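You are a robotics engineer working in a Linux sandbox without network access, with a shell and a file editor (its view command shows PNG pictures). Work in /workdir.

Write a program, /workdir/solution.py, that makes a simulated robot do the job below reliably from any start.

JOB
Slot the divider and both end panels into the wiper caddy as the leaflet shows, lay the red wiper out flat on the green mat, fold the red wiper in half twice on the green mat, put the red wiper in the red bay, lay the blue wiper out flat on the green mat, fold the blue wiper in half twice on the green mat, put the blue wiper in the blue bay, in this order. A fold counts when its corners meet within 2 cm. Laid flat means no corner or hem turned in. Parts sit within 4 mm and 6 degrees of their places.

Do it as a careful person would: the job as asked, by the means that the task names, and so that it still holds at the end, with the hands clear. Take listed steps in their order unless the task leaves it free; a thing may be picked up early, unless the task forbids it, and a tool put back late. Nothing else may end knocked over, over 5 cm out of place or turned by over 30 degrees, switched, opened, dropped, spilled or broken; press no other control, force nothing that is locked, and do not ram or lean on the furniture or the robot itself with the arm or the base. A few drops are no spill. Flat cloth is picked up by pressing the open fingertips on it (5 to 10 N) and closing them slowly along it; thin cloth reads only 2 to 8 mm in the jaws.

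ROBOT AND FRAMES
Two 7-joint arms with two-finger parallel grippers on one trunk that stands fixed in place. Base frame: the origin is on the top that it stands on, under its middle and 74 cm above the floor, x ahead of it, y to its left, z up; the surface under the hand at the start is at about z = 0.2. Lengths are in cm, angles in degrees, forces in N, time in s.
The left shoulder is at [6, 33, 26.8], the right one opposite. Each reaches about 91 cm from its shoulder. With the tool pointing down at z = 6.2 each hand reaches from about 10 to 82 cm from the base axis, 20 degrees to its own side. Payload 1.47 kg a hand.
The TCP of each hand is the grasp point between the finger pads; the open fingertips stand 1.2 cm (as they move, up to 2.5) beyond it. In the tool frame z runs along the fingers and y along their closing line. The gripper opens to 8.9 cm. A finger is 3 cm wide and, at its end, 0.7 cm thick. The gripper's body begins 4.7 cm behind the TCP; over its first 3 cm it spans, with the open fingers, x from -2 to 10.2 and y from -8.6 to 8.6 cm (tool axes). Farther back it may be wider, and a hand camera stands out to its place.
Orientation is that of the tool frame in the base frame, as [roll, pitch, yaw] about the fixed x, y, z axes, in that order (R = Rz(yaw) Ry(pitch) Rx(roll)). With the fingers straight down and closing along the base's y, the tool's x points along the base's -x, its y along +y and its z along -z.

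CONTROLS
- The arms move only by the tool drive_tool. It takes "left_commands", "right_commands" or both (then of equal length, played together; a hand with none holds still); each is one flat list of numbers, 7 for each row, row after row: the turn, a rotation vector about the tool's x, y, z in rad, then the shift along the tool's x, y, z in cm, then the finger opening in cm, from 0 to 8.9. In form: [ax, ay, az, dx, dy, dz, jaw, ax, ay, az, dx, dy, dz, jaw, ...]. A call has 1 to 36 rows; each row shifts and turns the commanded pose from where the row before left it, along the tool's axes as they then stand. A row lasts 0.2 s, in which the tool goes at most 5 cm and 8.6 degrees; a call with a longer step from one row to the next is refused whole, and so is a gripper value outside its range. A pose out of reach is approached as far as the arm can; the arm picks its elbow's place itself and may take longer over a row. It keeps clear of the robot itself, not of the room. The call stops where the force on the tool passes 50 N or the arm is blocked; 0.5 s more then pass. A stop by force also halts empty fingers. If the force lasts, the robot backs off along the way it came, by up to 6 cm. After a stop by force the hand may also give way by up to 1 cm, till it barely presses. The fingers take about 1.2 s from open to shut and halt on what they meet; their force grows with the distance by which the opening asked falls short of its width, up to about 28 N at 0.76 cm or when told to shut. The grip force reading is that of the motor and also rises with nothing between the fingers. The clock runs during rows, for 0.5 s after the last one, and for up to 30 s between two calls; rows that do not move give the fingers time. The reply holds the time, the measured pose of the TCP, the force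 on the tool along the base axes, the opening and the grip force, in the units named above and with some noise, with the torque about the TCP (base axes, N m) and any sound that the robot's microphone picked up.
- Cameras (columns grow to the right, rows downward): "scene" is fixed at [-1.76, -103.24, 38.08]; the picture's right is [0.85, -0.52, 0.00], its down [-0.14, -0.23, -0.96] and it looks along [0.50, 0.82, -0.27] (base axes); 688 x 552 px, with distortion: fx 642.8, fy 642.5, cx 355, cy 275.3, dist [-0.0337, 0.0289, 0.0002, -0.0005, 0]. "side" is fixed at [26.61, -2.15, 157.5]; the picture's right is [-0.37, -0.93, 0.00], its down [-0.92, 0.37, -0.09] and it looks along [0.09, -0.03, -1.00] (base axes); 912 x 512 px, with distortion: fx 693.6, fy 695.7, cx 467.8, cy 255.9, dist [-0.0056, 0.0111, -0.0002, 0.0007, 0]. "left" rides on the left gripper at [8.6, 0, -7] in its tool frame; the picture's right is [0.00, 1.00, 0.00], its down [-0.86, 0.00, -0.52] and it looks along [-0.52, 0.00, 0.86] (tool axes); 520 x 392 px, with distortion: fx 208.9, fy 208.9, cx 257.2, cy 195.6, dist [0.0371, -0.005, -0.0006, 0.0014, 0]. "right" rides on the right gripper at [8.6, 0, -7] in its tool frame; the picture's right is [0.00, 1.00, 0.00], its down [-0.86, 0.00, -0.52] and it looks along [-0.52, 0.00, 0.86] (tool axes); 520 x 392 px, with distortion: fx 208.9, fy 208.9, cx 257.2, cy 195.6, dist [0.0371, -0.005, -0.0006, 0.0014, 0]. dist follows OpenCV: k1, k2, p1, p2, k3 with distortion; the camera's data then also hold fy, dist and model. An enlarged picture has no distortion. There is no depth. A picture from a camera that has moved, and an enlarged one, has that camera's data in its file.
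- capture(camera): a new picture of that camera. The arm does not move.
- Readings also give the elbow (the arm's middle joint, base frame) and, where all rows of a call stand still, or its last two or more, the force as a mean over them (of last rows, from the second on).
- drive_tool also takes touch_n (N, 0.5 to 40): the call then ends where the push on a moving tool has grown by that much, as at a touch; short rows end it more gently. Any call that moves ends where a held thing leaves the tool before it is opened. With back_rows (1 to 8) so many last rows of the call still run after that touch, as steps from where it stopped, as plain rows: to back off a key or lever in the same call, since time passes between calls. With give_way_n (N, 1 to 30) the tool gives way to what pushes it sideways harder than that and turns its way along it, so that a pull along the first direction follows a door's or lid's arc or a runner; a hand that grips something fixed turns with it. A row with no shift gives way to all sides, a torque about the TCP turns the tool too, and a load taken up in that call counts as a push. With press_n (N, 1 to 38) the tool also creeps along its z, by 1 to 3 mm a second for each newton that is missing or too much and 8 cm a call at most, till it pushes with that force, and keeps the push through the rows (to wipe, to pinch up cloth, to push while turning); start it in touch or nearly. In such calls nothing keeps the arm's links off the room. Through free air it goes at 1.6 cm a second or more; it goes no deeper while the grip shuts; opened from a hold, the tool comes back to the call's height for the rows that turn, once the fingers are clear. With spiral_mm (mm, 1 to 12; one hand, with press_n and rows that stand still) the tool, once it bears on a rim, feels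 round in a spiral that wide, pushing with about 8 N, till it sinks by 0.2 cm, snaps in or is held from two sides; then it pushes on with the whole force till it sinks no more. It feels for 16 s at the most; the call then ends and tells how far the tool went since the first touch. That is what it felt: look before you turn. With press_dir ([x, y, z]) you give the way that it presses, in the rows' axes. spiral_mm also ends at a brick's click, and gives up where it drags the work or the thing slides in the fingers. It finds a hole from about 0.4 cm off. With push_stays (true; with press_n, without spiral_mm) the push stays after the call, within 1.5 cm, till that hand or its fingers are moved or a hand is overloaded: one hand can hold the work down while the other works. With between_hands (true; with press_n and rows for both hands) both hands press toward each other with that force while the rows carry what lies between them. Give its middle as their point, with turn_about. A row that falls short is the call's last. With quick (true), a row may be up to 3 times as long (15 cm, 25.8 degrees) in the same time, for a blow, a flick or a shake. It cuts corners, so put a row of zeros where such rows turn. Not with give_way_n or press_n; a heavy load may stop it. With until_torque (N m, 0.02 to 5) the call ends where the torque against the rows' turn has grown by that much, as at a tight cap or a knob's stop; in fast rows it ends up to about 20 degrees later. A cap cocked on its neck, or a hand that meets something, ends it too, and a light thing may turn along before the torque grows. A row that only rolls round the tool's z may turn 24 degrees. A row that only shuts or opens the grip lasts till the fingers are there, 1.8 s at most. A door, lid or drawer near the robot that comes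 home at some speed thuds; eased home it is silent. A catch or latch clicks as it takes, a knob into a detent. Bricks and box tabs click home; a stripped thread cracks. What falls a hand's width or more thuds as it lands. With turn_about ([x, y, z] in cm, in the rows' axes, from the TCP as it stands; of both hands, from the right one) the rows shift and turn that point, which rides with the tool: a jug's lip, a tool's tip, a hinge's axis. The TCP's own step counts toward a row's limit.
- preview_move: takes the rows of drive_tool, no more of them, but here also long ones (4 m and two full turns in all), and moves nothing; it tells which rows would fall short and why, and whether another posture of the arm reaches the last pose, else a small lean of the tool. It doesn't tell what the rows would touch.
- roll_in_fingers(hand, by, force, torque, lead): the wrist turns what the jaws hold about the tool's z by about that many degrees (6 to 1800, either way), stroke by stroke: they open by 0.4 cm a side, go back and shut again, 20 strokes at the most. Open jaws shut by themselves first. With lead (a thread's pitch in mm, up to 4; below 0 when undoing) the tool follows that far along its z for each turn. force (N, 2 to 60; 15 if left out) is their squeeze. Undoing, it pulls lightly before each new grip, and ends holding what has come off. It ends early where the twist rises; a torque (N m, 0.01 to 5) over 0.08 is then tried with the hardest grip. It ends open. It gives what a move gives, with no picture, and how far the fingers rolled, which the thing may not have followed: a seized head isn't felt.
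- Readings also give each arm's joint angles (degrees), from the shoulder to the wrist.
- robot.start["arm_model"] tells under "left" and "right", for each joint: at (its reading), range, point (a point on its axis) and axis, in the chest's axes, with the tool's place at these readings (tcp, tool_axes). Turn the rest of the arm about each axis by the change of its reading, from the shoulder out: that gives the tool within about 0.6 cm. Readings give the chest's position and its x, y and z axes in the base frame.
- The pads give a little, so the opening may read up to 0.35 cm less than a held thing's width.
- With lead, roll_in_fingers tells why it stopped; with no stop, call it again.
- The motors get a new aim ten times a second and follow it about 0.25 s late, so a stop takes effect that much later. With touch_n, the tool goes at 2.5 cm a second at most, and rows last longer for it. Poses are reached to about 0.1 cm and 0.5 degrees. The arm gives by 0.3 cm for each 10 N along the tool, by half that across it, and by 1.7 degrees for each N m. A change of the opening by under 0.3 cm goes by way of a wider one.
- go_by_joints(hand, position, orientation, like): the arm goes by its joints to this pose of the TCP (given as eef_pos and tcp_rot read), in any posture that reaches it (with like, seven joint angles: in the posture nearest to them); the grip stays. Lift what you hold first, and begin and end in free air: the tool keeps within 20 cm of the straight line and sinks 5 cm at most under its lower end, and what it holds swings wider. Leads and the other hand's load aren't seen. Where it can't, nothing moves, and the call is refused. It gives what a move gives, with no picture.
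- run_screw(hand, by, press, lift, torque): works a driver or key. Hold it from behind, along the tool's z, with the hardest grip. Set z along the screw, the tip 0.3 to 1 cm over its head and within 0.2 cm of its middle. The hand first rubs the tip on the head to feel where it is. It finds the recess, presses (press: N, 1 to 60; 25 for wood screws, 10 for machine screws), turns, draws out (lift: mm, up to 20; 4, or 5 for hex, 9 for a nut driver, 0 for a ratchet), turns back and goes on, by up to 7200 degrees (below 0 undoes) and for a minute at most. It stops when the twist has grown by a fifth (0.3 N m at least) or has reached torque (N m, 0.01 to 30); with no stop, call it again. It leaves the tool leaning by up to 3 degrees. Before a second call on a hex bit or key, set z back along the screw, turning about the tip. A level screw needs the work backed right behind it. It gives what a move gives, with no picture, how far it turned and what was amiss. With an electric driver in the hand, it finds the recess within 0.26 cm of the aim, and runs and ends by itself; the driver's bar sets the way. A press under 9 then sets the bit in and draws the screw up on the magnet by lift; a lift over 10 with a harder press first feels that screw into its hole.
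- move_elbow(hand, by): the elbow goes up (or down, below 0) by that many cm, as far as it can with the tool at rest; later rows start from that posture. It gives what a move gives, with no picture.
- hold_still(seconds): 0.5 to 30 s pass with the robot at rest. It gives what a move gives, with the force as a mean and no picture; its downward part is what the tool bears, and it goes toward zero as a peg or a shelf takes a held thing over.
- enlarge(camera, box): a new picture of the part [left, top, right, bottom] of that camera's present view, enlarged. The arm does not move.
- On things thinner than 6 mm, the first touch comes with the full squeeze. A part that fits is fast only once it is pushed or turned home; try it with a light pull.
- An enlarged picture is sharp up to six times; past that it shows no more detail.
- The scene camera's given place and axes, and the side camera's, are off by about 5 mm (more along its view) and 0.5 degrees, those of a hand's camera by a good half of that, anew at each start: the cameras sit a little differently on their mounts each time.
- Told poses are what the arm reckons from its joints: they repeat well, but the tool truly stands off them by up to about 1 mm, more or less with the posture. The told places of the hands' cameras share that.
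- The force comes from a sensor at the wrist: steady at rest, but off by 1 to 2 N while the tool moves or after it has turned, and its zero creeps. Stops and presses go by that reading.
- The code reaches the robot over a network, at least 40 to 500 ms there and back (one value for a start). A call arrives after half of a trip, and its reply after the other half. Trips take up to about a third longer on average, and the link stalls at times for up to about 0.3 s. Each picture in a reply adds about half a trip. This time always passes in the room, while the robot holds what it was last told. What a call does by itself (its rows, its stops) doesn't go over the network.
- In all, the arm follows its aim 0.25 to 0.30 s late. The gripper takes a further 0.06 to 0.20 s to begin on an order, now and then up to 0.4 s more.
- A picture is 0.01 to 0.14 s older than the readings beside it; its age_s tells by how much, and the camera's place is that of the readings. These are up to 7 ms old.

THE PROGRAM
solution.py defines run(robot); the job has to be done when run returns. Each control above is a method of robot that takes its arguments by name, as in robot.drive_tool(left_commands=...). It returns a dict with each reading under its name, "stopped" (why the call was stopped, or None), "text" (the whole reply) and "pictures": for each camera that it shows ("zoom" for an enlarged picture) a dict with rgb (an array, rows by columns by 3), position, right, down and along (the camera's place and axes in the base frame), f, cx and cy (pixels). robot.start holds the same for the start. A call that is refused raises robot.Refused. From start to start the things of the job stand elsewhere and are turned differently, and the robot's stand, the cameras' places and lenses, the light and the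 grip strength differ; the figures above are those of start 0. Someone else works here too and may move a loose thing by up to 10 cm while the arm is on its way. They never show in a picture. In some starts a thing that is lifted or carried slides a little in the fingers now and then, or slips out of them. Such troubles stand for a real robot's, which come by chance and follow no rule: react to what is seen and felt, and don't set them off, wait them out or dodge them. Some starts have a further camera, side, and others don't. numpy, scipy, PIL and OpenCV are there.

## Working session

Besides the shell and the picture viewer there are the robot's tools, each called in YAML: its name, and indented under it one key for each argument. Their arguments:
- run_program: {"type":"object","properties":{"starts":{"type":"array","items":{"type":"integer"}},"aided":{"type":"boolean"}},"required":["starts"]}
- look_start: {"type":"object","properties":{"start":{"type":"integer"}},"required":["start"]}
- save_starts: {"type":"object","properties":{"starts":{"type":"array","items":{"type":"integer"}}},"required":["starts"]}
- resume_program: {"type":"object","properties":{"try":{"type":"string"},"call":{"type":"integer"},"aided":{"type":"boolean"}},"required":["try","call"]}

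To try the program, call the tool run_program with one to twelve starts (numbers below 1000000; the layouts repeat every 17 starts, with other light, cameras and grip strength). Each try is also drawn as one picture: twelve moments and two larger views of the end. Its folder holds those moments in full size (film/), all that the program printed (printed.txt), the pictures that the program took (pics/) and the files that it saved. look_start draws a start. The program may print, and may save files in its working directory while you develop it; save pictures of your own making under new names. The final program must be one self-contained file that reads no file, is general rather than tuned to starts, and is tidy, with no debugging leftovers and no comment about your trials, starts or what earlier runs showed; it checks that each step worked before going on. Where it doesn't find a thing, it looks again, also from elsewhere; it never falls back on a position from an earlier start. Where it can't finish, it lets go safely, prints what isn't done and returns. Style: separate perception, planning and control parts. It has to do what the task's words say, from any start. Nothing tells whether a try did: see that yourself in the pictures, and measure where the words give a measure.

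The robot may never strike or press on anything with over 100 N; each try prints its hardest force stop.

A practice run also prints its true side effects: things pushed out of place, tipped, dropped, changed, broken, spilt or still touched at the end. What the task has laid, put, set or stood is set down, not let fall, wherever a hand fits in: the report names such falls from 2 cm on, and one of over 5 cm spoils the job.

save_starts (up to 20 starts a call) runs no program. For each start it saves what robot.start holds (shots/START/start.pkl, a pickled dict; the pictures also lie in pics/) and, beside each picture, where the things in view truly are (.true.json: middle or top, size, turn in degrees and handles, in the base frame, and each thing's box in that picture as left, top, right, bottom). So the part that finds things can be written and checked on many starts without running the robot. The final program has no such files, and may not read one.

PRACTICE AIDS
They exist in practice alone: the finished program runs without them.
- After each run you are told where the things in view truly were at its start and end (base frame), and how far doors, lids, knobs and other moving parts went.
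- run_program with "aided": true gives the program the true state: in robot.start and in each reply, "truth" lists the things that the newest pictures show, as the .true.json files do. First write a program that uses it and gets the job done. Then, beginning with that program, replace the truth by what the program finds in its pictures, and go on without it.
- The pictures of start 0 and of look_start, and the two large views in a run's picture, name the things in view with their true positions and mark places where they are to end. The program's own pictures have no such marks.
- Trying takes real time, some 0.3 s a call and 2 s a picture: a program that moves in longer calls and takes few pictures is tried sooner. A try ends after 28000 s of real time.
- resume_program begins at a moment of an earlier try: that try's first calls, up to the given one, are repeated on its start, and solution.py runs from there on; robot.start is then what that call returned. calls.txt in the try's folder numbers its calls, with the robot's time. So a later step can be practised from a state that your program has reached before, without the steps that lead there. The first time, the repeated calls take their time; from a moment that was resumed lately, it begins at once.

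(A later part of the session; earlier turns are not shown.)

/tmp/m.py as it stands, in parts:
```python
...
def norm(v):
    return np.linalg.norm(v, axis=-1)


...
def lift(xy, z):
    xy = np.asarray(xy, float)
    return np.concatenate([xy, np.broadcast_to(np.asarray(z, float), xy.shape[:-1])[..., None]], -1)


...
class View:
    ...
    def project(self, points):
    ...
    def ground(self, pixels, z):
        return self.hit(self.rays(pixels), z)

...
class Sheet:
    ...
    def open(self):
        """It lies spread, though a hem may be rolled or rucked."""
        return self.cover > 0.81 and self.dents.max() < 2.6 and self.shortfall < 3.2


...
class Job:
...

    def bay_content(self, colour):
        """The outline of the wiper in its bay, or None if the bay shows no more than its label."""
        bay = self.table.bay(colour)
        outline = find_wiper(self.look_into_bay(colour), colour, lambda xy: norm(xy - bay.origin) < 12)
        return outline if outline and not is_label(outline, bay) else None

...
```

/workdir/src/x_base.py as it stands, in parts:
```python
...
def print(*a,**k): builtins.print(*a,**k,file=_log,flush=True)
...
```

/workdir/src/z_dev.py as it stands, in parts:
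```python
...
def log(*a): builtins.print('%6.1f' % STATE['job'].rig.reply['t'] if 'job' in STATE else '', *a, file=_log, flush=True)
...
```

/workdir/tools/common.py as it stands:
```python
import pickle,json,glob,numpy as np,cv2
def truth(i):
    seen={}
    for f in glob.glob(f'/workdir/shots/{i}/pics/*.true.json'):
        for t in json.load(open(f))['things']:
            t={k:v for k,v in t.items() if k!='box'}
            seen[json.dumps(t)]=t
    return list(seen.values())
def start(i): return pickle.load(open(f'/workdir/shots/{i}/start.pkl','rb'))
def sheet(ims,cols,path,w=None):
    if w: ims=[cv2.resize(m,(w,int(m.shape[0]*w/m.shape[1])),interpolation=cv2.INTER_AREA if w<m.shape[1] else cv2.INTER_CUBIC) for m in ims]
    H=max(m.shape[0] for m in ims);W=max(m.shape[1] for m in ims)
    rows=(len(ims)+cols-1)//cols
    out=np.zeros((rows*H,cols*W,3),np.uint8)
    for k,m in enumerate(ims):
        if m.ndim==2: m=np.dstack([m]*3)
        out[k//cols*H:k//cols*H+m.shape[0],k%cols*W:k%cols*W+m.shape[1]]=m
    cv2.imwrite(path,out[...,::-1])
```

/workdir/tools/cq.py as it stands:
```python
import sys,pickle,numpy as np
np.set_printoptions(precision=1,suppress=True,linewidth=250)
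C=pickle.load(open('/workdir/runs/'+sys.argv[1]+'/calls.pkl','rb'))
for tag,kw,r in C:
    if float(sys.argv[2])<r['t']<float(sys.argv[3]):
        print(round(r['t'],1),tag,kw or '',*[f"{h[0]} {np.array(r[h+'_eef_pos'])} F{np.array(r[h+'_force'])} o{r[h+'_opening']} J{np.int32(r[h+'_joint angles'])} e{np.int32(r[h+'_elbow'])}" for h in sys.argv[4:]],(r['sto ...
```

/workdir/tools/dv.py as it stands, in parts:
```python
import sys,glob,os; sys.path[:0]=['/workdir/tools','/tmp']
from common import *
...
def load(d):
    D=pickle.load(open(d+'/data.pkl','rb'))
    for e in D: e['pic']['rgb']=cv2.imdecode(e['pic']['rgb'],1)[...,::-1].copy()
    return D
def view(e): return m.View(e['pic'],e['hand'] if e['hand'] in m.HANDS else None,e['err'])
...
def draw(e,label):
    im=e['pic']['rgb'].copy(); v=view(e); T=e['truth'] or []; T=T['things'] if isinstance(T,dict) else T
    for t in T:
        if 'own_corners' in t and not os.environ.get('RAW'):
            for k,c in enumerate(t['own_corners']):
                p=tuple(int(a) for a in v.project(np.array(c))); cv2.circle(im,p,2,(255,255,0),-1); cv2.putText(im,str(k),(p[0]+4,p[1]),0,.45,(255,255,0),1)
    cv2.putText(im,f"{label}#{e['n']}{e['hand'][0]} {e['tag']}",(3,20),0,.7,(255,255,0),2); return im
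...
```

```bash
cd /workdir; python tools/cq.py 046_start12 305 320 left | cut -c1-120; awk '$1+0<125' runs/046_start14/log.txt | grep -E "survey|look_over|plan_tr|see_slot|slot_p" | cut -c1-250; python tools/cq.py 046_start14 112 165 right | cut -c1-170; python tools/dv.py 4 450 /workdir/runs/046_start14:7,10,11,13
```

```text
306.1 flatten  l [42.4 17.2  9. ] F[ 0.  -0.1  0. ] o4.24 J[ -7   0  31 142   0  37 112] e[10 30 56] 
307.1 flatten  l [42.5 17.2  4.9] F[0.  0.1 0.2] o4.24 J[ -6   7  29 143  -7  30 117] e[14 31 55] 
308.5 flatten {'touch_n': 7.0} l [42.5 17.2  3. ] F[0.3 0.1 0.4] o4.24 J[ -5  10  27 144 -11  26 120] e[16 31 54] 
309.7 flatten {'press_n': 7.0} l [42.5 17.2  2.8] F[-1.5  1.   9.2] o4.29 J[ -5  11  27 143 -11  26 121] e[16 31 54] 
318.7 flatten {'press_n': 7.0} l [42.5 17.2  2.9] F[-0.6  1.5  7.1] o0.32 J[ -5  11  27 143 -11  26 121] e[16 31 54] 
319.7 flatten  l [42.5 17.2  2.9] F[-0.6  1.2  7.3] o0.32 J[ -5  11  27 143 -11  26 121] e[16 31 54] 
  34.4   survey [41.8, -46.04] -0.31 {'left': [-0.07, 0.04, 0.23, -0.04, 0.04, -0.09], 'right': [-0.02, -0.41, -0.01, 0.32, 0.08, 0.23]}
  45.1   look_over_mat [21.7, 8.8] -0.3 room 16.2 spot [37.8, -6.6] [('end panel', 0.61, [48.0, -15.7]), ('divider', 0.57, [34.5, -25.1]), ('end panel', 0.52, [20.7, -15.8])]
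  55.6   plan_transfer right (180, 0, 0.0) pick [34.5, -25.1, 4.7, -99.6] place [41.8, -46.0, 4.1, -90.3]
  91.0   slot_panel True -0.05
  97.0   see_slot #9 True score 0.60 off [-0.02, -0.0] 0.2 caddy [41.83, -46.06] -0.4 TRUE ([41.5, -46.0, 3.0], -90.0) ([41.6, -46.0, 3.1], 90.0, 0)
 104.1   plan_transfer right (180, 0, 0.0) pick [48.0, -15.7, 6.7, -280.7] place [59.6, -46.2, 6.1, -270.4]
114.9 insert  r [ 48.2 -15.7  13.7] F[ 0.1 -0.2  0.6] o2.95 J[ 18   4   4 127   0  47 124] e[ 12 -30  55] 
118.3 insert {'touch_n': 8.0} r [ 48.1 -15.7   6.7] F[ 0.   0.2 -0.1] o2.95 J[ 18  12   3 131  -1  36 125] e[ 16 -29  54] 
119.6 insert  r [ 48.1 -15.7   6.7] F[-0.2 -0.2  0. ] o0.2 J[ 18  12   3 131  -1  36 125] e[ 16 -29  54] 
120.7 insert  r [ 48.1 -15.7   6.7] F[ 0.   0.3 -0.2] o0.2 J[ 18  12   3 131  -1  36 125] e[ 16 -29  54] 
125.1 insert  r [ 59.6 -45.8  16.9] F[-0.5  0.  -1.9] o0.2 J[ -1  17 -10 104  -3  56  80] e[ 19 -34  53] 
126.2 insert  r [ 59.6 -45.8  16.9] F[-0.8 -0.3 -2.4] o0.2 J[ -1  17 -10 104  -3  56  80] e[ 19 -34  53] 
128.0 insert {'touch_n': 5.0} r [ 59.6 -45.8  14.1] F[ 0.3  0.2 -1.9] o0.2 J[ -1  19 -10 106  -3  52  80] e[ 20 -34  52] 
129.9 insert {'touch_n': 4.0} r [ 59.6 -45.8  12.5] F[-0.2 -0.2 -2.1] o0.2 J[ -2  21 -10 107  -2  49  80] e[ 21 -34  52] 
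131.3 insert {'touch_n': 8.0} r [ 59.6 -45.3  12.4] F[-1.  -1.4 -2.5] o0.2 J[ -1  21 -10 108  -3  49  81] e[ 21 -34  52] 
133.6 insert  r [ 59.6 -46.   11.2] F[-1.   0.3 -2. ] o0.2 J[ -5  23  -8 106   4  50  73] e[ 22 -35  51] 
136.3 insert {'touch_n': 7.0} r [ 59.5 -46.1   8. ] F[-0.8 -0.2 -2.1] o0.2 J[ -6  26  -8 108   4  46  73] e[ 23 -35  50] in row 10 (right hand): the force on the tool cha
137.1 insert  r [ 59.5 -46.1   8. ] F[-0.1  0.1 -2.2] o0.2 J[ -6  26  -8 108   4  46  73] e[ 23 -35  50] 
138.4 insert {'touch_n': 7.0} r [ 59.5 -46.1   8. ] F[ 0.4  0.  -1.8] o0.2 J[ -6  26  -8 108   4  45  73] e[ 23 -35  50] in row 3 (right hand): the force on the tool chan
139.2 insert  r [ 59.6 -46.1   8. ] F[-1.9 -0.3 -1.3] o0.2 J[ -6  26  -8 108   4  46  73] e[ 23 -35  50] 
140.5 insert {'touch_n': 7.0} r [ 59.5 -46.1   8. ] F[-0.6 -0.1 -2.2] o0.2 J[ -6  26  -8 108   4  46  73] e[ 23 -35  50] in row 3 (right hand): the force on the tool chan
141.4 insert  r [ 59.5 -46.1   8. ] F[-0.3 -0.2 -2.3] o0.2 J[ -6  26  -8 108   4  46  73] e[ 23 -35  50] 
142.6 insert {'touch_n': 7.0} r [ 59.5 -46.1   8. ] F[ 0.  -0.3 -1.4] o0.2 J[ -6  26  -8 108   4  45  73] e[ 23 -35  50] in row 3 (right hand): the force on the tool chan
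143.4 insert  r [ 59.5 -46.1   8. ] F[ 0.  -0.2 -1.3] o0.2 J[ -6  26  -8 108   4  45  73] e[ 23 -35  50] 
144.6 insert {'touch_n': 7.0} r [ 59.5 -46.2   8. ] F[-0.2  0.1 -1.9] o0.2 J[ -6  26  -8 108   5  45  73] e[ 23 -35  50] in row 3 (right hand): the force on the tool chan
145.4 insert  r [ 59.6 -46.1   8. ] F[-2.7 -0.3 -1.9] o0.2 J[ -6  26  -8 108   4  46  73] e[ 23 -35  50] 
149.7 insert  r [ 48.2 -15.8  16.6] F[ 0.   0.1 -1.7] o0.2 J[ 17   1   5 125   0  52 123] e[ 11 -30  56] 
150.8 insert  r [ 48.2 -15.8  16.6] F[-0.2  0.2 -2.1] o0.2 J[ 17   1   5 126   0  52 123] e[ 11 -30  56] 
154.2 insert {'touch_n': 5.0} r [ 48.2 -15.7   9.8] F[-1.2  0.1 -1.3] o0.2 J[ 17   8   5 130   0  41 123] e[ 14 -29  55] 
156.4 insert {'touch_n': 8.0} r [ 48.2 -15.7   7.6] F[-1.   0.1  0. ] o0.2 J[ 17  11   4 130  -1  38 124] e[ 16 -29  54] in row 8 (right hand): the force on the tool chan
158.1 insert  r [ 48.2 -15.7   7.6] F[0.  0.3 0. ] o2.52 J[ 17  11   4 130  -1  37 124] e[ 16 -29  54] 
159.2 insert  r [ 48.1 -15.8  16.5] F[-0.1  0.2 -0.5] o2.52 J[ 17   1   4 126   0  52 123] e[ 11 -30  56] 
162.0 see_slot  r [ 50.7 -39.1  24.2] F[-0.9  0.  -0.1] o8.88 J[  4  -4  -7 119 -13  64  94] e[  9 -33  56] 
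163.6 see_slot  r [ 50.6 -39.3  24.3] F[-0.9  0.1 -0.3] o8.88 J[  4  -4  -7 120 -13  64  94] e[  9 -33  56] 
4
```

View /workdir/v/a.png

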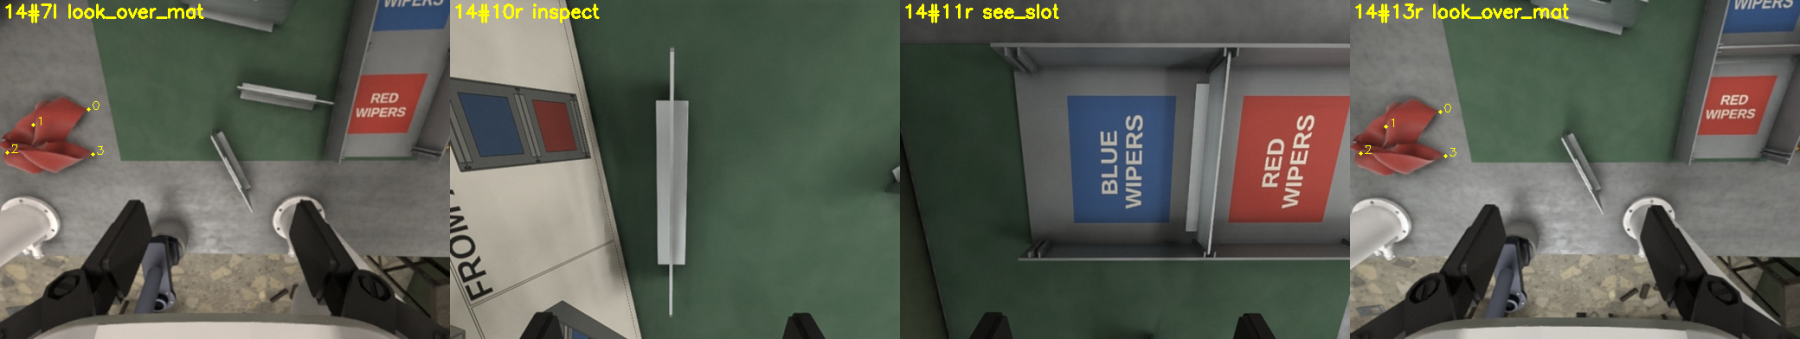

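```bash
cd /workdir; python tools/cq.py 046_start14 97 165 left | cut -c1-50 | awk '{k=$4 $5 $6; if(k!=p) print; p=k}' | head; python - <<'E'
import sys; sys.path[:0]=['/workdir/tools','/tmp']
from dv import *
for s in (14,7,8,0):
  D=load(f'/workdir/runs/046_start{s}')
  for e in D[:16]:
    T=e['truth'] or []; T=T['things'] if isinstance(T,dict) else T
    for t in T:
        if 'leaflet' in t['name'] and (s==14 or e['n']==6): print(s,e['n'],e['t'],t)
E
cat > tools/fv.py <<'E'
import sys; sys.path[:0]=['/workdir/tools','/tmp']
from dv import *
# fv.py cols width run:n,n ...: folded wipers from above, enhanced, with true corners
ims=[]
for a in sys.argv[3:]:
  r,ns=a.split(':'); D=load('/workdir/runs/'+r)
  for e in D:
    if str(e['n']) not in ns.split(','): continue
    v=view(e); T=e['truth'] or []; T=T['things'] if isinstance(T,dict) else T
    W=[t for t in T if 'own_corners' in t]; t=min(W,key=lambda t: np.ptp(np.array(t['own_corners'])[:,:2],axis=0).max()+m.norm(np.array(t['centre'][:2])-v.eye[:2])/3)
    c=np.array(t['centre'][:2]); S=20; H=10.5; z=1.0 if e['tag']=='bay_content' else .6
    g=np.stack(np.meshgrid(np.arange(H,-H,-1/S),np.arange(H,-H,-1/S),indexing='ij'),-1)+c
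    px=v.project(m.lift(g,z)).astype(np.float32); im=cv2.remap(e['pic']['rgb'],px[...,0],px[...,1],cv2.INTER_CUBIC)
    im=np.uint8(255*(im/255.)**.7); C=np.array(t['own_corners'])
    for j,q in enumerate(C):
        p=v.ground(v.project(q)[None],z)[0]; p=(int((c[1]+H-p[1])*S),int((c[0]+H-p[0])*S)); cv2.circle(im,p,2,(255,255,0),-1)
    cv2.putText(im,f"{r.split('start')[1]}#{e['n']} {m.norm(C[:,None]-C).max():.1f} z{C[:,2].max():.1f}",(3,20),0,.7,(255,255,255),2); ims.append(im)
sheet(ims,int(sys.argv[1]),'/workdir/v/a.png',int(sys.argv[2]))
E
python tools/fv.py 6 330 046_start8:40,48 046_start2:33,41 046_start3:43,51,80,88 046_start4:33,41,71,79 046_start7:79,87 046_start15:49,57,78 046_start1:44
```

```text
98.7 plan_transfer  l [40.  61.  32.1] F[ 0.7 -2.6
118.3 insert {'touch_n': 8.0} l [40.  61.  32.1] F
119.6 insert  l [40.  61.  32.1] F[ 0.6 -3.   1. ]
128.0 insert {'touch_n': 5.0} l [40.  61.  32.1] F
129.9 insert {'touch_n': 4.0} l [40.  61.  32.1] F
131.3 insert {'touch_n': 8.0} l [40.  61.  32.1] F
133.6 insert  l [40.  61.  32.1] F[ 0.5 -2.3  0.9]
136.3 insert {'touch_n': 7.0} l [40.  61.  32.1] F
137.1 insert  l [40.  61.  32.1] F[ 0.6 -2.7  0.9]
138.4 insert {'touch_n': 7.0} l [40.  61.  32.1] F
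14 1 5.0 {'name': 'wiper caddy leaflet', 'centre': [63.5, -12.3, 13.5], 'size': [42.0, 19.3, 26.5], 'yaw': -91.0, 'tilt': 0, 'foot_top_z': [0.2, 26.7]}
14 4 23.1 {'name': 'wiper caddy leaflet', 'centre': [63.5, -12.3, 13.5], 'size': [42.0, 19.3, 26.5], 'yaw': -91.0, 'tilt': 0, 'foot_top_z': [0.2, 26.7]}
14 5 34.4 {'name': 'wiper caddy leaflet', 'centre': [63.5, -12.3, 13.5], 'size': [42.0, 19.3, 26.5], 'yaw': -91.0, 'tilt': 0, 'foot_top_z': [0.2, 26.7]}
14 6 38.5 {'name': 'wiper caddy leaflet', 'centre': [63.5, -12.3, 13.5], 'size': [42.0, 19.3, 26.5], 'yaw': -91.0, 'tilt': 0, 'foot_top_z': [0.2, 26.7]}
14 7 45.1 {'name': 'wiper caddy leaflet', 'centre': [63.5, -12.3, 13.5], 'size': [42.0, 19.3, 26.5], 'yaw': -91.0, 'tilt': 0, 'foot_top_z': [0.2, 26.7]}
14 8 63.5 {'name': 'wiper caddy leaflet', 'centre': [63.5, -12.3, 13.5], 'size': [42.0, 19.3, 26.5], 'yaw': -91.0, 'tilt': 0, 'foot_top_z': [0.2, 26.7]}
14 10 109.5 {'name': 'wiper caddy leaflet', 'centre': [63.5, -12.3, 13.5], 'size': [42.0, 19.3, 26.5], 'yaw': -91.0, 'tilt': 0, 'foot_top_z': [0.2, 26.7]}
14 12 167.4 {'name': 'wiper caddy leaflet', 'centre': [61.1, 11.9, 13.4], 'size': [42.0, 19.3, 26.5], 'yaw': -95.0, 'tilt': 0, 'foot_top_z': [0.0, 26.9]}
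14 14 182.1 {'name': 'wiper caddy leaflet', 'centre': [61.1, 11.9, 13.4], 'size': [42.0, 19.3, 26.5], 'yaw': -95.0, 'tilt': 0, 'foot_top_z': [0.0, 26.9]}
7 6 44.8 {'name': 'wiper caddy leaflet', 'centre': [58.4, -18.0, 13.5], 'size': [42.0, 19.3, 26.5], 'yaw': -90.0, 'tilt': 0, 'foot_top_z': [0.2, 26.7]}
8 6 39.4 {'name': 'wiper caddy leaflet', 'centre': [63.4, -3.0, 13.5], 'size': [42.0, 19.3, 26.5], 'yaw': -90.0, 'tilt': 0, 'foot_top_z': [0.2, 26.7]}
0 6 37.3 {'name': 'wiper caddy leaflet', 'centre': [61.0, -8.4, 13.5], 'size': [42.0, 19.3, 26.5], 'yaw': -91.0, 'tilt': 0, 'foot_top_z': [0.2, 26.7]}
```

View /workdir/v/a.png

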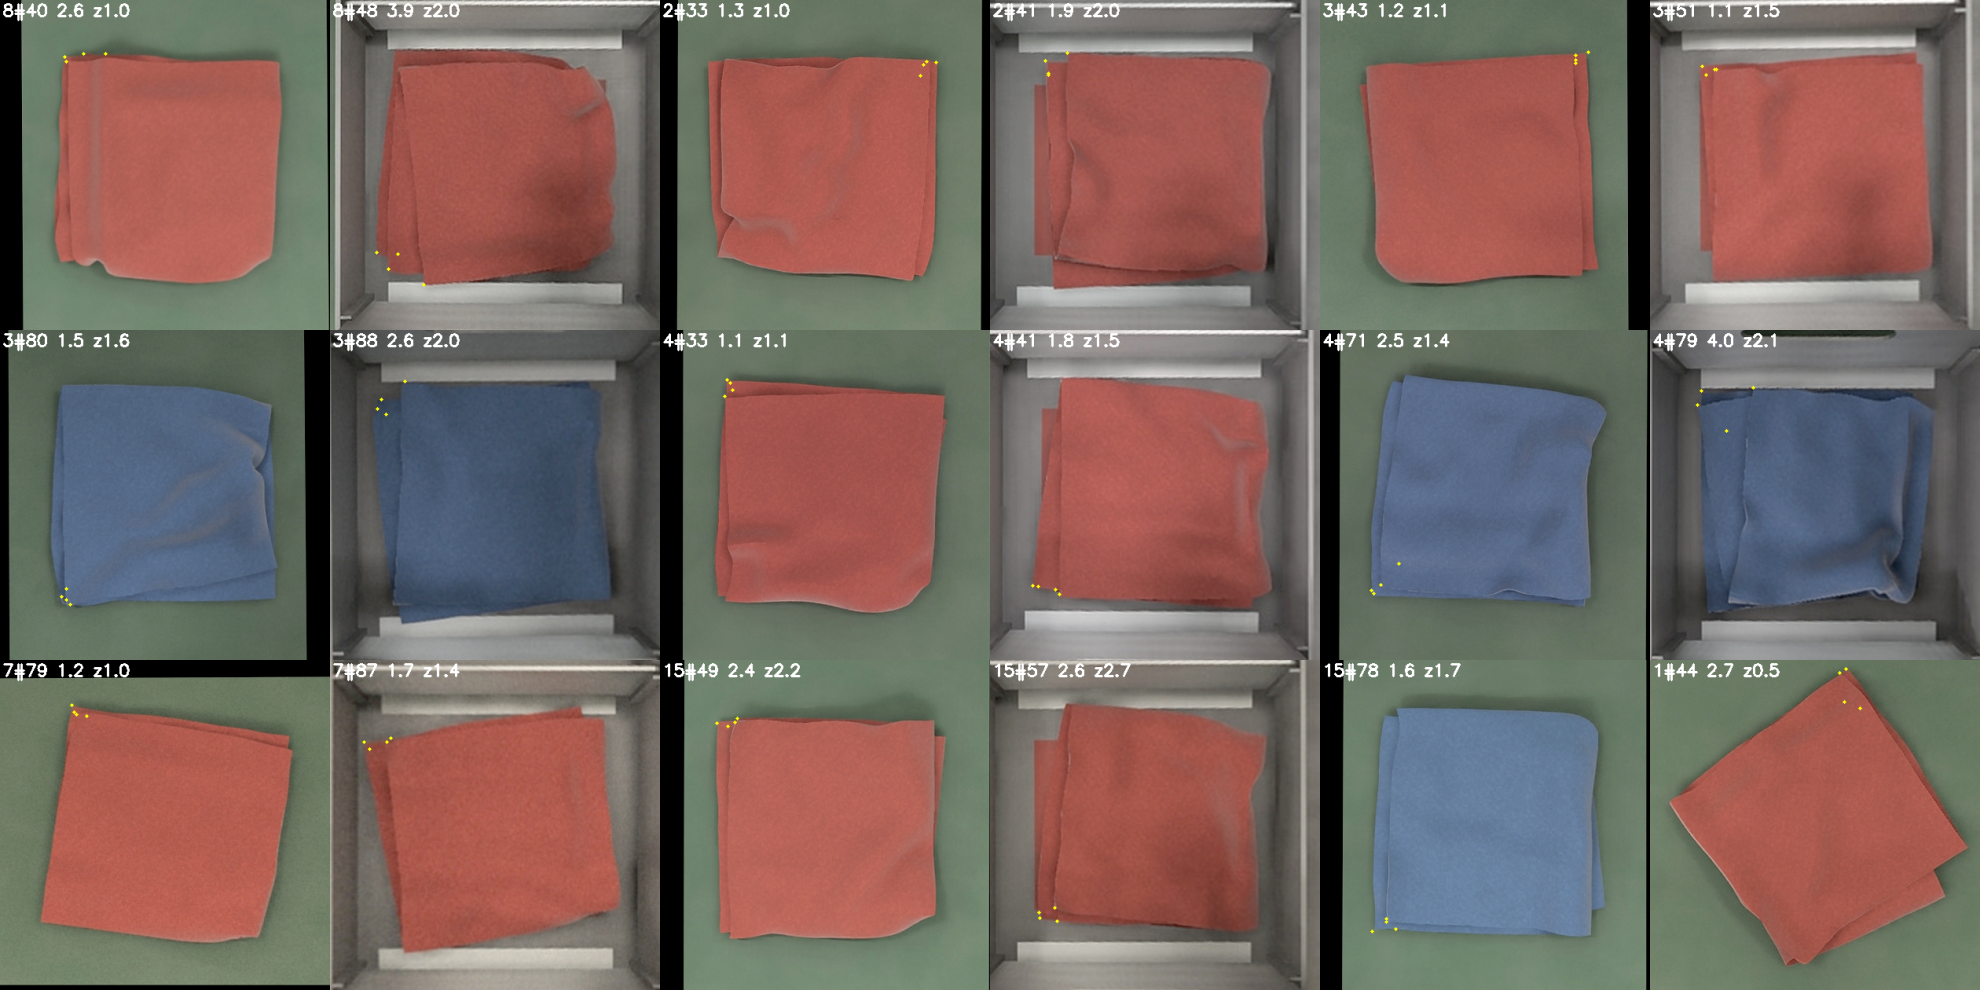

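```bash
cd /workdir; for s in 8 2 3 4 7 15; do awk '/SWEEP/{p=1} /RESULT/{p=0} p' runs/046_start$s/log.txt | grep -E "SWEEP|empty_h|tow" | sed -E 's/ +/ /g; s/GAPS \[.*, ([0-9.]+)\]/\1/' | cut -d' ' -f3- | tr '\n' '|'; echo; done; grep -h -E "folded2" runs/046_start*/log.txt | cut -c8-230; grep -h -E "layover 2" runs/046_start*/log.txt | cut -c8-150; grep -A3 "see_wiper #78" runs/046_start15/log.txt | cut -c1-200; python tools/sw.py 046_start6 30 200 7 280
```

```text
SWEEP variant 1|> stow red|empty_handed r ok 0.24;|tow 2.1|tow 2.0|tow 3.8|
SWEEP variant 2|> stow red|empty_handed r ok 0.36;|tow 1.6|tow 1.5|tow 1.9|
SWEEP variant 0|> stow red|empty_handed r ok 0.35;|tow 1.4|tow 1.5|tow 1.1|variant 1|stow blue|r ok 0.31;|1.5|1.4|2.6|
SWEEP variant 1|> stow red|empty_handed r ok 0.32;|tow 1.1|tow 1.6|tow 1.9|variant 2|stow blue|r ok 0.35;|2.7|2.8|3.9|
variant 2|stow red|r ok 0.72;|1.8|1.9|1.6|
SWEEP variant 2|> stow red|empty_handed r ok 0.41;|tow 2.2|tow 1.7|tow 2.8|
  folded2 #44 misfit 6.6 depths [9.5, 14.3, 12.1] widths [13.8, 13.8] ang 126.7 true [[-6.4, -6.8, 0.5], [-6.9, -6.8, 0.3], [-6.2, -4.2, 0.3], [-5.6, -5.1, 0.3]] GAPS [0.5, 1.1, 1.8, 2.1, 2.6, 2.7]
  folded2 #49 misfit 0.8 depths [13.9, 13.9, 13.1] widths [14.5, 13.8] ang 181.2 true [[-6.8, -7.2, 0.3], [-6.5, -5.8, 2.2], [-6.6, -6.5, 0.3], [-7.1, -5.9, 0.3]] GAPS [0.7, 0.8, 1.3, 2.0, 2.0, 2.4]
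  folded2 #78 misfit 8.4 depths [8.6, 14.4, 12.9] widths [13.7, 13.0] ang -20.3 true [[-8.2, 4.3, 0.3], [-8.7, 3.5, 0.3], [-9.2, 4.8, 1.0], [-8.2, 4.1, 1.7]] GAPS [0.9, 1.3, 1.4, 1.4, 1.6, 1.6]
  folded2 #33 misfit 0.8 depths [12.7, 13.8, 14.0] widths [14.6, 13.9] ang 176.5 true [[-6.8, 6.3, 1.0], [-6.9, 6.9, 0.9], [-6.7, 6.2, 0.4], [-6.0, 6.1, 0.3]] GAPS [0.6, 0.6, 0.7, 0.9, 1.1, 1.3]
  folded2 #43 misfit 1.2 depths [13.9, 14.0, 14.1] widths [14.4, 13.9] ang -177.3 true [[-6.5, 6.6, 0.3], [-6.9, 6.5, 1.1], [-7.1, 7.3, 1.0], [-6.7, 6.6, 0.4]] GAPS [0.2, 0.7, 0.8, 0.9, 1.0, 1.2]
  folded2 #80 misfit 0.9 depths [13.1, 13.7, 14.0] widths [14.1, 13.6] ang -1.0 true [[-6.7, 6.4, 0.4], [-6.7, 5.9, 1.6], [-7.0, 5.7, 1.5], [-6.2, 6.1, 0.3]] GAPS [0.4, 0.6, 1.3, 1.3, 1.4, 1.5]
  folded2 #33 misfit 1.2 depths [14.1, 13.8, 13.8] widths [14.0, 13.8] ang 176.6 true [[-6.8, -6.9, 0.8], [-6.6, -6.7, 0.6], [-6.2, -6.6, 0.3], [-5.7, -7.0, 1.1]] GAPS [0.3, 0.5, 0.8, 1.0, 1.1, 1.1]
  folded2 #71 misfit 0.9 depths [13.3, 13.7, 14.0] widths [13.9, 13.8] ang -4.3 true [[-7.0, 6.8, 0.3], [-5.1, 5.2, 0.3], [-6.4, 6.1, 1.4], [-7.1, 6.6, 0.5]] GAPS [0.3, 1.3, 1.4, 1.9, 2.5, 2.5]
  folded2 #79 misfit 1.7 depths [14.0, 14.3, 14.4] widths [13.9, 13.5] ang -99.5 true [[-7.3, 6.9, 0.8], [-6.9, 6.4, 0.7], [-6.3, 6.5, 0.3], [-7.0, 6.5, 1.0]] GAPS [0.3, 0.6, 0.7, 0.7, 1.0, 1.2]
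  folded2 #40 misfit 1.2 depths [13.3, 14.1, 14.0] widths [14.0, 13.8] ang 175.8 true [[-7.0, -4.4, 0.3], [-6.9, -5.8, 0.3], [-6.6, -7.0, 0.3], [-6.2, -6.8, 1.0]] GAPS [0.8, 1.2, 1.4, 1.4, 2.6, 2.6]
  layover 2 ahead [-0.5, 0.9] {'left': ([38.6, 27.6], 41, 0.28), 'right': ([28.8, 21.6], -144, 0.19)}
  layover 2 ahead [-1.0, -0.1] {'right': ([35.6, -9.8], 125, 0.32), 'left': ([34.9, 1.8], 140, 0.24)}
  layover 2 ahead [-1.0, 0.0] {'left': ([37.6, 4.3], 132, 0.37), 'right': ([37.4, -7.4], 130, 0.22)}
  layover 2 ahead [1.0, -0.0] {'left': ([37.5, 4.2], 130, 0.3), 'right': ([37.1, -7.2], 132, 0.22)}
  layover 2 ahead [-1.0, 0.0] {'right': ([36.1, 12.3], 148, 0.36), 'left': ([36.4, 23.7], 105, 0.21)}
  layover 2 ahead [-1.0, -0.0] {'right': ([37.0, -3.1], 132, 0.39), 'left': ([36.6, 8.6], 130, 0.23)}
  layover 2 ahead [1.0, -0.0] {'left': ([37.0, 3.6], 133, 0.35), 'right': ([36.8, -8.1], 130, 0.2)}
  layover 2 ahead [-1.0, 0.0] {'left': ([32.2, 4.1], 135, 0.35), 'right': ([31.7, -7.5], 137, 0.19)}
  layover 2 ahead [1.0, -0.0] {'left': ([32.0, 4.1], 136, 0.35), 'right': ([31.6, -7.0], 138, 0.26)}
  layover 2 ahead [-0.2, -1.0] {'right': ([35.3, -12.1], 45, 0.4), 'left': ([23.7, -10.3], -121, 0.2)}
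  layover 2 ahead [-1.0, 0.0] {'left': ([37.2, 3.3], 131, 0.24), 'right': ([36.7, -8.2], 131, 0.2)}
1282.7   see_wiper #78 l cover 0.260 fault 16.3 dent [1.0, 0.6, 0.3, 0.2] ruck [0.03, 0.03, 0.19, 0.23] curl [1.3, 0.9, 0.5, 0.4] mat 1.00
         TRUE [[34.1, 6.6, 0.3], [33.4, 6.0, 0.3], [33.4, 7.4, 1.0], [34.1, 6.4, 1.7]] open 0.27 top 2.4 sides [0.9, 1.6, 1.4, 1.4] max 1.6
1282.7   folded2 #78 misfit 8.4 depths [8.6, 14.4, 12.9] widths [13.7, 13.0] ang -20.3 true [[-8.2, 4.3, 0.3], [-8.7, 3.5, 0.3], [-9.2, 4.8, 1.0], [-8.2, 4.1, 1.7]] GAPS [0.9, 1.3, 1.4, 1.4, 1.6, 1.6]
1282.7 > let_go
14
```

View /workdir/v/a.png

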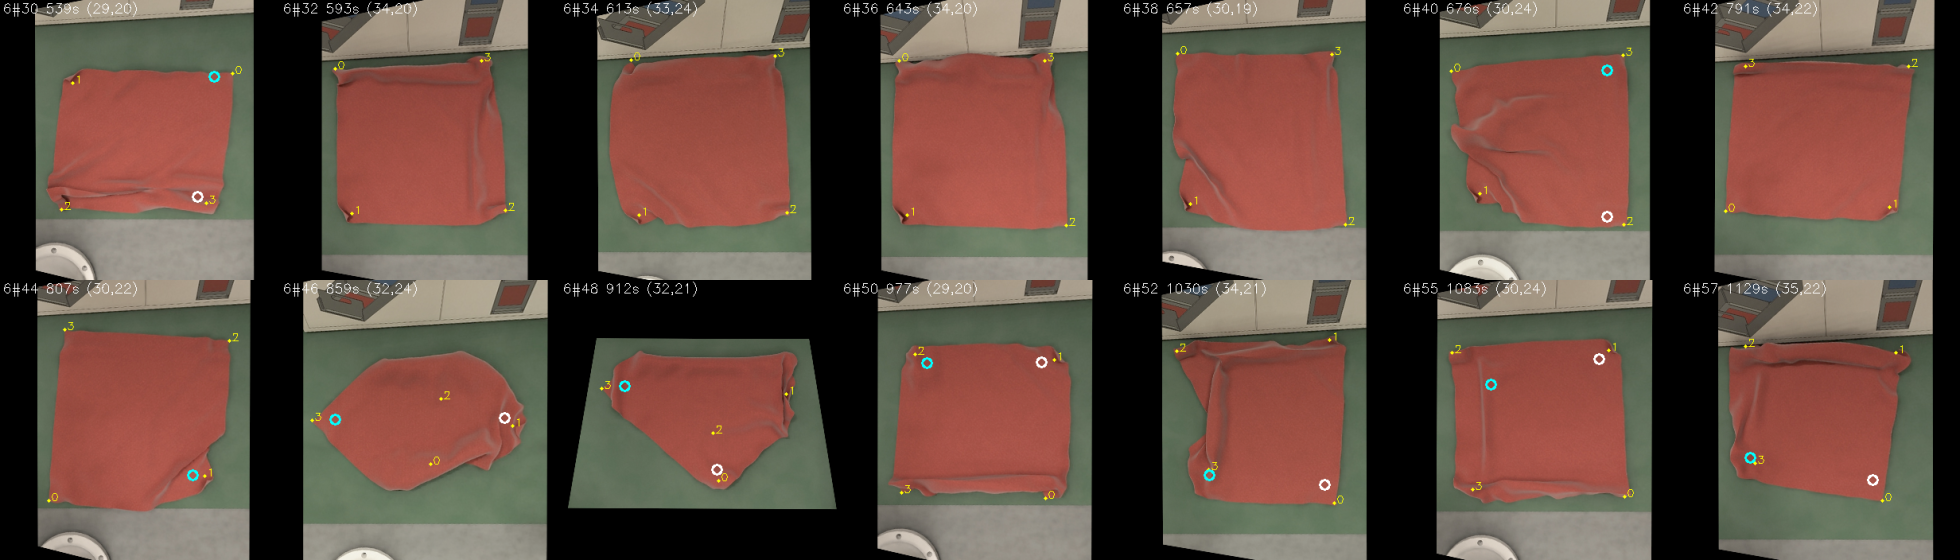

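```bash
cd /workdir; for s in 1 2 3 4 7 8 14 15; do grep -B4 -A0 "> fold" runs/046_start$s/log.txt | grep -E "see_wiper.*cover (0.9|1.0)|folded1" -A1 | grep -E "cover (0.9|1.0)|open (0.9|1.0)|folded1" | sed -E "s/^ *[0-9.]* +/$s /; s/TRUE \[\[[-0-9.]+, [-0-9.]+, ([0-9.]+)\], \[[-0-9.]+, [-0-9.]+, ([0-9.]+)\], \[[-0-9.]+, [-0-9.]+, ([0-9.]+)\], \[[-0-9.]+, [-0-9.]+, ([0-9.]+)\]\]/z \1 \2 \3 \4/; s/dent.*curl/curl/; s/depths.*true/true/; s/GAPS.*//" | cut -c1-150; done
cat > tools/hs.py <<'E'
import re,glob,sys
rows=[]
for f in sorted(glob.glob('/workdir/runs/0[34][0-9]_start*/log.txt')):
    if f.split('/')[-2][:3] not in ('031','032','041','046'): continue
    L=open(f).read().split('\n'); cur=None; last=None
    for l in L:
        if k:=re.search(r'see_wiper #(\d+) . cover ([\d.]+) fault ([\d.]+)',l):
            if cur and 'x' in cur and 'o' in cur: cur.update(after=float(k[2]),fault=float(k[3])); rows.append(cur)
            last=(float(k[2]),float(k[3]),k[1]); cur=None
        elif k:=re.search(r'pair (\w) at .* off \[(.*?)\] w \[(.*?)\]',l): cur=dict(run=f.split('/')[-2],kind=k[1],off=k[2],w=k[3],before=last[0],n=last[2])
        elif cur and (k:=re.search(r'empty_handed l ok ([\d.]+); r ok ([\d.]+)',l)): cur['o']=(float(k[1]),float(k[2]))
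        elif cur and (k:=re.search(r'hang turn (-?\d+) \[([-\d.]+), ([-\d.]+)',l)): cur.update(turn=int(k[1]),x=float(k[2]),lean=float(k[3]))
        elif cur and (k:=re.search(r'tauten ([-\d.]+) gap ([\d.]+)',l)): cur['gap']=float(k[2])
        elif '> lay_from_tip' in l or '> let_go' in l: cur=None
import numpy as np
H=[r for r in rows if r['kind']=='H']
for lo,hi in ((0,.33),(.33,.47),(.47,.7),(.7,1.1)):
    for name,sel in (('<.34',lambda o:o<.34),('.34-.45',lambda o:.34<=o<.45),('>=.45',lambda o:o>=.45)):
        R=[r for r in H if lo<=r['before']<hi and sel(max(r['o']))]
        print(lo,hi,name,len(R),sorted(round(r['after'],2) for r in R))
print('open->')
for r in H:
    if r['after']>.72: print(r['run'][:3]+r['run'][9:],r['n'],r['before'],'x',r['x'],'lean',r['lean'],'turn',r['turn'],'gap',r.get('gap'),'->',r['after'],r['fault']) if r['run'][:3]=='046' else 0
for sgn in (-1,1):
    R=[r for r in H if r['after']>.72 and r['x']*sgn>0]; print('land',sgn,len(R),np.mean([r['after'] for r in R]).round(3),np.mean([r['fault']<3.2 for r in R]).round(2))
D=[r for r in rows if r['kind']=='D']; print('D',len(D),sorted(round(r['after'],2) for r in D))
E
python tools/hs.py
```

```text
1 see_wiper #39 r cover 0.989 fault 0.8 curl [0.3, 0.8, 0.4, 0.6] mat 1.00
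1 z 0.3 0.3 0.5 0.4 open 0.98 top 1.0 sides [27.4, 27.6, 27.4, 27.0] max 38.7
1 folded1 #41 misfit 0.8 true [[-6.5, 13.6, 0.5], [-6.6, 13.7, 0.3], [-6.1, -14.0, 0.3], [-6.6, -13.9, 0.5]] 
2 see_wiper #28 r cover 0.965 fault 1.0 curl [0.2, 0.1, 0.4, 0.3] mat 0.98
2 z 0.3 0.3 0.8 0.3 open 0.96 top 1.4 sides [27.3, 26.3, 26.2, 27.7] max 38.5
2 folded1 #30 misfit 0.8 true [[-6.2, -14.0, 0.3], [-6.2, -13.2, 0.3], [-6.1, 14.2, 0.5], [-6.4, 13.6, 0.9]] 
3 see_wiper #38 r cover 1.007 fault 0.6 curl [0.4, 0.1, 0.2, 0.5] mat 1.00
3 z 0.3 0.3 0.3 0.3 open 0.98 top 1.0 sides [27.5, 27.7, 27.4, 27.1] max 39.1
3 folded1 #40 misfit 0.7 true [[-6.5, 13.8, 0.4], [-7.1, -13.4, 0.4], [-6.9, -13.9, 0.3], [-5.5, 12.6, 0.9]] 
3 see_wiper #75 r cover 1.009 fault 0.5 curl [0.4, 0.1, 0.1, 0.1] mat 1.00
3 z 0.6 0.3 0.4 1.2 open 1.0 top 1.2 sides [27.5, 27.5, 27.5, 27.5] max 39.3
3 folded1 #77 misfit 0.6 true [[-6.2, 14.0, 0.7], [-6.2, -13.5, 0.8], [-6.5, -13.9, 1.0], [-6.0, 13.3, 1.7]] 
4 see_wiper #28 r cover 1.004 fault 0.5 curl [0.1, 0.3, 0.1, 0.6] mat 1.00
4 z 0.3 0.5 0.4 0.3 open 1.0 top 0.9 sides [27.5, 27.6, 27.7, 27.6] max 39.3
4 folded1 #30 misfit 0.8 true [[-6.4, 14.1, 0.5], [-6.3, -13.5, 0.3], [-6.4, -14.0, 0.5], [-6.6, 13.7, 0.6]] 
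4 see_wiper #66 r cover 0.986 fault 0.8 curl [0.1, 0.1, 0.8, 0.2] mat 1.00
4 z 0.3 0.3 0.9 0.3 open 0.98 top 1.3 sides [26.9, 26.7, 27.5, 27.0] max 38.3
4 folded1 #68 misfit 0.3 true [[-6.3, 13.9, 0.6], [-5.8, 13.1, 0.8], [-6.1, -13.4, 1.0], [-6.1, -13.8, 0.3]] 
7 see_wiper #55 r cover 1.013 fault 0.4 curl [0.2, 0.3, 0.3, 0.1] mat 1.00
7 z 0.3 0.3 0.4 0.3 open 1.0 top 0.9 sides [27.4, 27.2, 27.5, 27.6] max 38.8
7 folded1 #57 misfit 0.7 true [[-6.3, 13.9, 0.6], [-6.6, -13.1, 0.4], [-6.3, -13.6, 0.3], [-6.2, 14.0, 0.5]] 
7 see_wiper #74 l cover 0.998 fault 0.3 curl [0.1, 0.3, 0.0, 0.1] mat 0.99
7 z 0.3 0.9 0.3 0.3 open 0.99 top 0.9 sides [27.4, 27.1, 27.5, 27.5] max 39.1
7 folded1 #76 misfit 0.7 true [[-6.8, -13.7, 0.3], [-6.4, 14.0, 0.3], [-6.9, 13.8, 0.7], [-6.7, -13.8, 0.4]] 
8 see_wiper #35 l cover 0.989 fault 0.5 curl [0.2, 0.2, 0.7, 0.2] mat 1.00
8 z 0.6 0.3 0.3 1.0 open 0.99 top 1.1 sides [27.1, 27.4, 27.2, 27.7] max 39.0
8 folded1 #37 misfit 0.7 true [[-4.6, -14.5, 0.9], [-5.8, -13.2, 0.8], [-6.1, 14.0, 0.3], [-6.3, 13.2, 1.1]] 
14 see_wiper #43 r cover 0.987 fault 0.8 curl [0.5, 0.4, 0.3, 0.4] mat 0.98
14 z 0.4 0.3 0.3 0.3 open 0.98 top 1.6 sides [26.3, 27.5, 27.3, 27.5] max 38.8
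14 folded1 #45 misfit 0.8 true [[-6.5, 13.9, 0.7], [-6.5, -13.0, 0.4], [-6.3, -13.7, 0.3], [-6.5, 13.8, 0.3]] 
15 see_wiper #44 r cover 0.993 fault 0.5 curl [0.3, 0.4, 0.4, 0.4] mat 1.00
15 z 0.7 1.0 0.9 0.3 open 0.98 top 1.1 sides [27.1, 27.1, 27.3, 27.2] max 39.1
15 folded1 #46 misfit 0.5 true [[-6.2, 13.8, 0.3], [-5.9, 13.2, 1.5], [-6.2, -14.0, 1.2], [-6.1, -13.5, 0.7]] 
15 see_wiper #73 r cover 0.986 fault 0.6 curl [0.4, 0.5, 0.3, 0.2] mat 1.00
15 z 0.3 0.3 0.3 0.9 open 0.99 top 1.1 sides [27.0, 27.3, 27.2, 27.6] max 38.9
15 folded1 #75 misfit 0.3 true [[-6.1, 13.5, 0.3], [-5.0, 12.2, 0.9], [-6.3, -13.9, 0.9], [-6.4, -13.4, 1.5]] 
0 0.33 <.34 2 [0.51, 0.54]
0 0.33 .34-.45 2 [0.4, 0.45]
0 0.33 >=.45 2 [0.27, 0.28]
0.33 0.47 <.34 35 [0.35, 0.37, 0.42, 0.42, 0.42, 0.44, 0.45, 0.46, 0.5, 0.51, 0.51, 0.51, 0.52, 0.54, 0.56, 0.63, 0.65, 0.66, 0.67, 0.69, 0.76, 0.76, 0.77, 0.78, 0.83, 0.84, 0.85, 0.87, 0.88, 0.89, 0.9, 0.9, 0.9, 0.91, 0.96]
0.33 0.47 .34-.45 8 [0.45, 0.5, 0.54, 0.64, 0.73, 0.79, 0.84, 0.92]
0.33 0.47 >=.45 25 [0.28, 0.31, 0.34, 0.35, 0.4, 0.41, 0.42, 0.43, 0.43, 0.44, 0.46, 0.46, 0.48, 0.48, 0.53, 0.53, 0.61, 0.67, 0.73, 0.74, 0.81, 0.88, 0.88, 0.88, 0.89]
0.47 0.7 <.34 45 [0.43, 0.52, 0.54, 0.55, 0.58, 0.59, 0.59, 0.6, 0.6, 0.6, 0.61, 0.62, 0.63, 0.64, 0.65, 0.66, 0.67, 0.68, 0.7, 0.71, 0.74, 0.74, 0.74, 0.77, 0.77, 0.8, 0.84, 0.85, 0.85, 0.86, 0.86, 0.87, 0.87, 0.87, 0.87, 0.88, 0.88, 0.88, 0.88, 0.89, 0.89, 0.9, 0.94, 0.94, 0.96]
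0.47 0.7 .34-.45 7 [0.62, 0.63, 0.67, 0.71, 0.83, 0.84, 0.9]
0.47 0.7 >=.45 11 [0.55, 0.59, 0.61, 0.73, 0.78, 0.78, 0.81, 0.82, 0.82, 0.83, 0.91]
0.7 1.1 <.34 48 [0.57, 0.65, 0.7, 0.72, 0.78, 0.78, 0.79, 0.8, 0.82, 0.82, 0.82, 0.82, 0.83, 0.84, 0.84, 0.85, 0.85, 0.85, 0.85, 0.85, 0.86, 0.86, 0.86, 0.87, 0.87, 0.87, 0.87, 0.87, 0.88, 0.88, 0.88, 0.88, 0.88, 0.88, 0.88, 0.88, 0.88, 0.88, 0.89, 0.89, 0.89, 0.89, 0.89, 0.91, 0.91, 0.91, 0.92, 0.96]
0.7 1.1 .34-.45 3 [0.84, 0.85, 0.85]
0.7 1.1 >=.45 2 [0.82, 0.89]
open->
0460 36 0.429 x 14.0 lean 0.0 turn 29 gap 22.7 -> 0.914 3.5
0460 40 0.832 x 14.0 lean 0.0 turn 11 gap 23.8 -> 0.873 3.3
0460 42 0.873 x -17.3 lean 8.0 turn 79 gap 20.5 -> 0.825 5.0
0461 25 0.509 x 13.4 lean 0.0 turn 41 gap 23.1 -> 0.879 2.7
0461 29 0.916 x -17.9 lean 8.0 turn -15 gap 24.8 -> 0.877 2.7
04614 33 0.542 x 12.5 lean 0.0 turn -47 gap 21.4 -> 0.908 2.0
04614 37 0.945 x -18.8 lean 8.0 turn 8 gap 24.6 -> 0.878 2.7
04615 22 0.387 x 14.7 lean 0.0 turn 39 gap 19.6 -> 0.806 4.3
04615 24 0.806 x -16.6 lean 8.0 turn 5 gap 20.0 -> 0.816 4.0
04615 38 0.922 x 14.7 lean 0.0 turn 0 gap 23.5 -> 0.911 2.0
04615 67 0.608 x -16.6 lean 8.0 turn 67 gap 22.0 -> 0.828 3.8
0462 22 0.364 x 13.8 lean 0.0 turn 31 gap 18.2 -> 0.873 3.0
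0463 23 0.4 x 14.7 lean 0.0 turn -33 gap 21.2 -> 0.916 3.6
0463 25 0.916 x -16.6 lean 8.0 turn -3 gap 23.3 -> 0.847 3.4
0463 58 0.511 x 14.7 lean 0.0 turn 43 gap 23.0 -> 0.829 3.8
0463 60 0.829 x -16.6 lean 8.0 turn -11 gap 22.9 -> 0.844 3.4
0464 22 0.388 x 14.6 lean 0.0 turn 24 gap 20.4 -> 0.887 2.8
0464 56 0.374 x 14.6 lean 0.0 turn 29 gap 25.2 -> 0.792 4.6
0464 58 0.792 x -16.7 lean 8.0 turn -12 gap 21.9 -> 0.869 2.9
0466 28 0.434 x 13.9 lean 0.0 turn 29 gap 22.3 -> 0.772 5.0
0466 30 0.772 x -14.4 lean 22.0 turn 97 gap 22.0 -> 0.843 3.5
0466 40 0.863 x -14.4 lean 22.0 turn 89 gap 24.0 -> 0.876 3.0
0466 48 0.58 x 13.9 lean 0.0 turn 41 gap 21.3 -> 0.814 4.1
0466 50 0.814 x -11.4 lean 30.0 turn 1 gap 18.7 -> 0.778 4.9
0466 52 0.778 x 13.9 lean 0.0 turn 2 gap 19.1 -> 0.85 3.8
0466 55 0.85 x -14.4 lean 22.0 turn -14 gap 18.1 -> 0.775 5.0
0467 32 0.625 x -16.5 lean 8.0 turn -17 gap 19.6 -> 0.816 4.0
0467 48 0.97 x -16.5 lean 8.0 turn -88 gap 23.5 -> 0.906 2.1
0467 65 0.686 x -16.5 lean 22.0 turn -48 gap 16.0 -> 0.775 5.0
0467 68 0.775 x 14.8 lean 0.0 turn -4 gap 23.5 -> 0.893 2.5
0468 27 0.709 x -16.4 lean 8.0 turn -79 gap 22.3 -> 0.819 4.0
0468 58 0.53 x -16.4 lean 8.0 turn -45 gap 18.2 -> 0.739 5.8
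0468 64 0.743 x -16.4 lean 8.0 turn -47 gap 18.5 -> 0.821 3.9
land -1 56 0.851 0.5
land 1 55 0.851 0.45
D 76 [0.2, 0.24, 0.25, 0.27, 0.28, 0.29, 0.32, 0.33, 0.33, 0.34, 0.34, 0.34, 0.34, 0.35, 0.35, 0.35, 0.36, 0.36, 0.36, 0.36, 0.36, 0.37, 0.37, 0.38, 0.38, 0.38, 0.39, 0.39, 0.39, 0.39, 0.39, 0.39, 0.4, 0.4, 0.4, 0.41, 0.41, 0.41, 0.41, 0.41, 0.42, 0.42, 0.42, 0.43, 0.43, 0.43, 0.43, 0.43, 0.43, 0.43, 0.43, 0.44, 0.44, 0.44, 0.44, 0.46, 0.46, 0.46, 0.46, 0.48, 0.48, 0.49, 0.5, 0.51, 0.51, 0.51, 0.52, 0.53, 0.54, 0.54, 0.56, 0.57, 0.57, 0.58, 0.66, 0.67]
```

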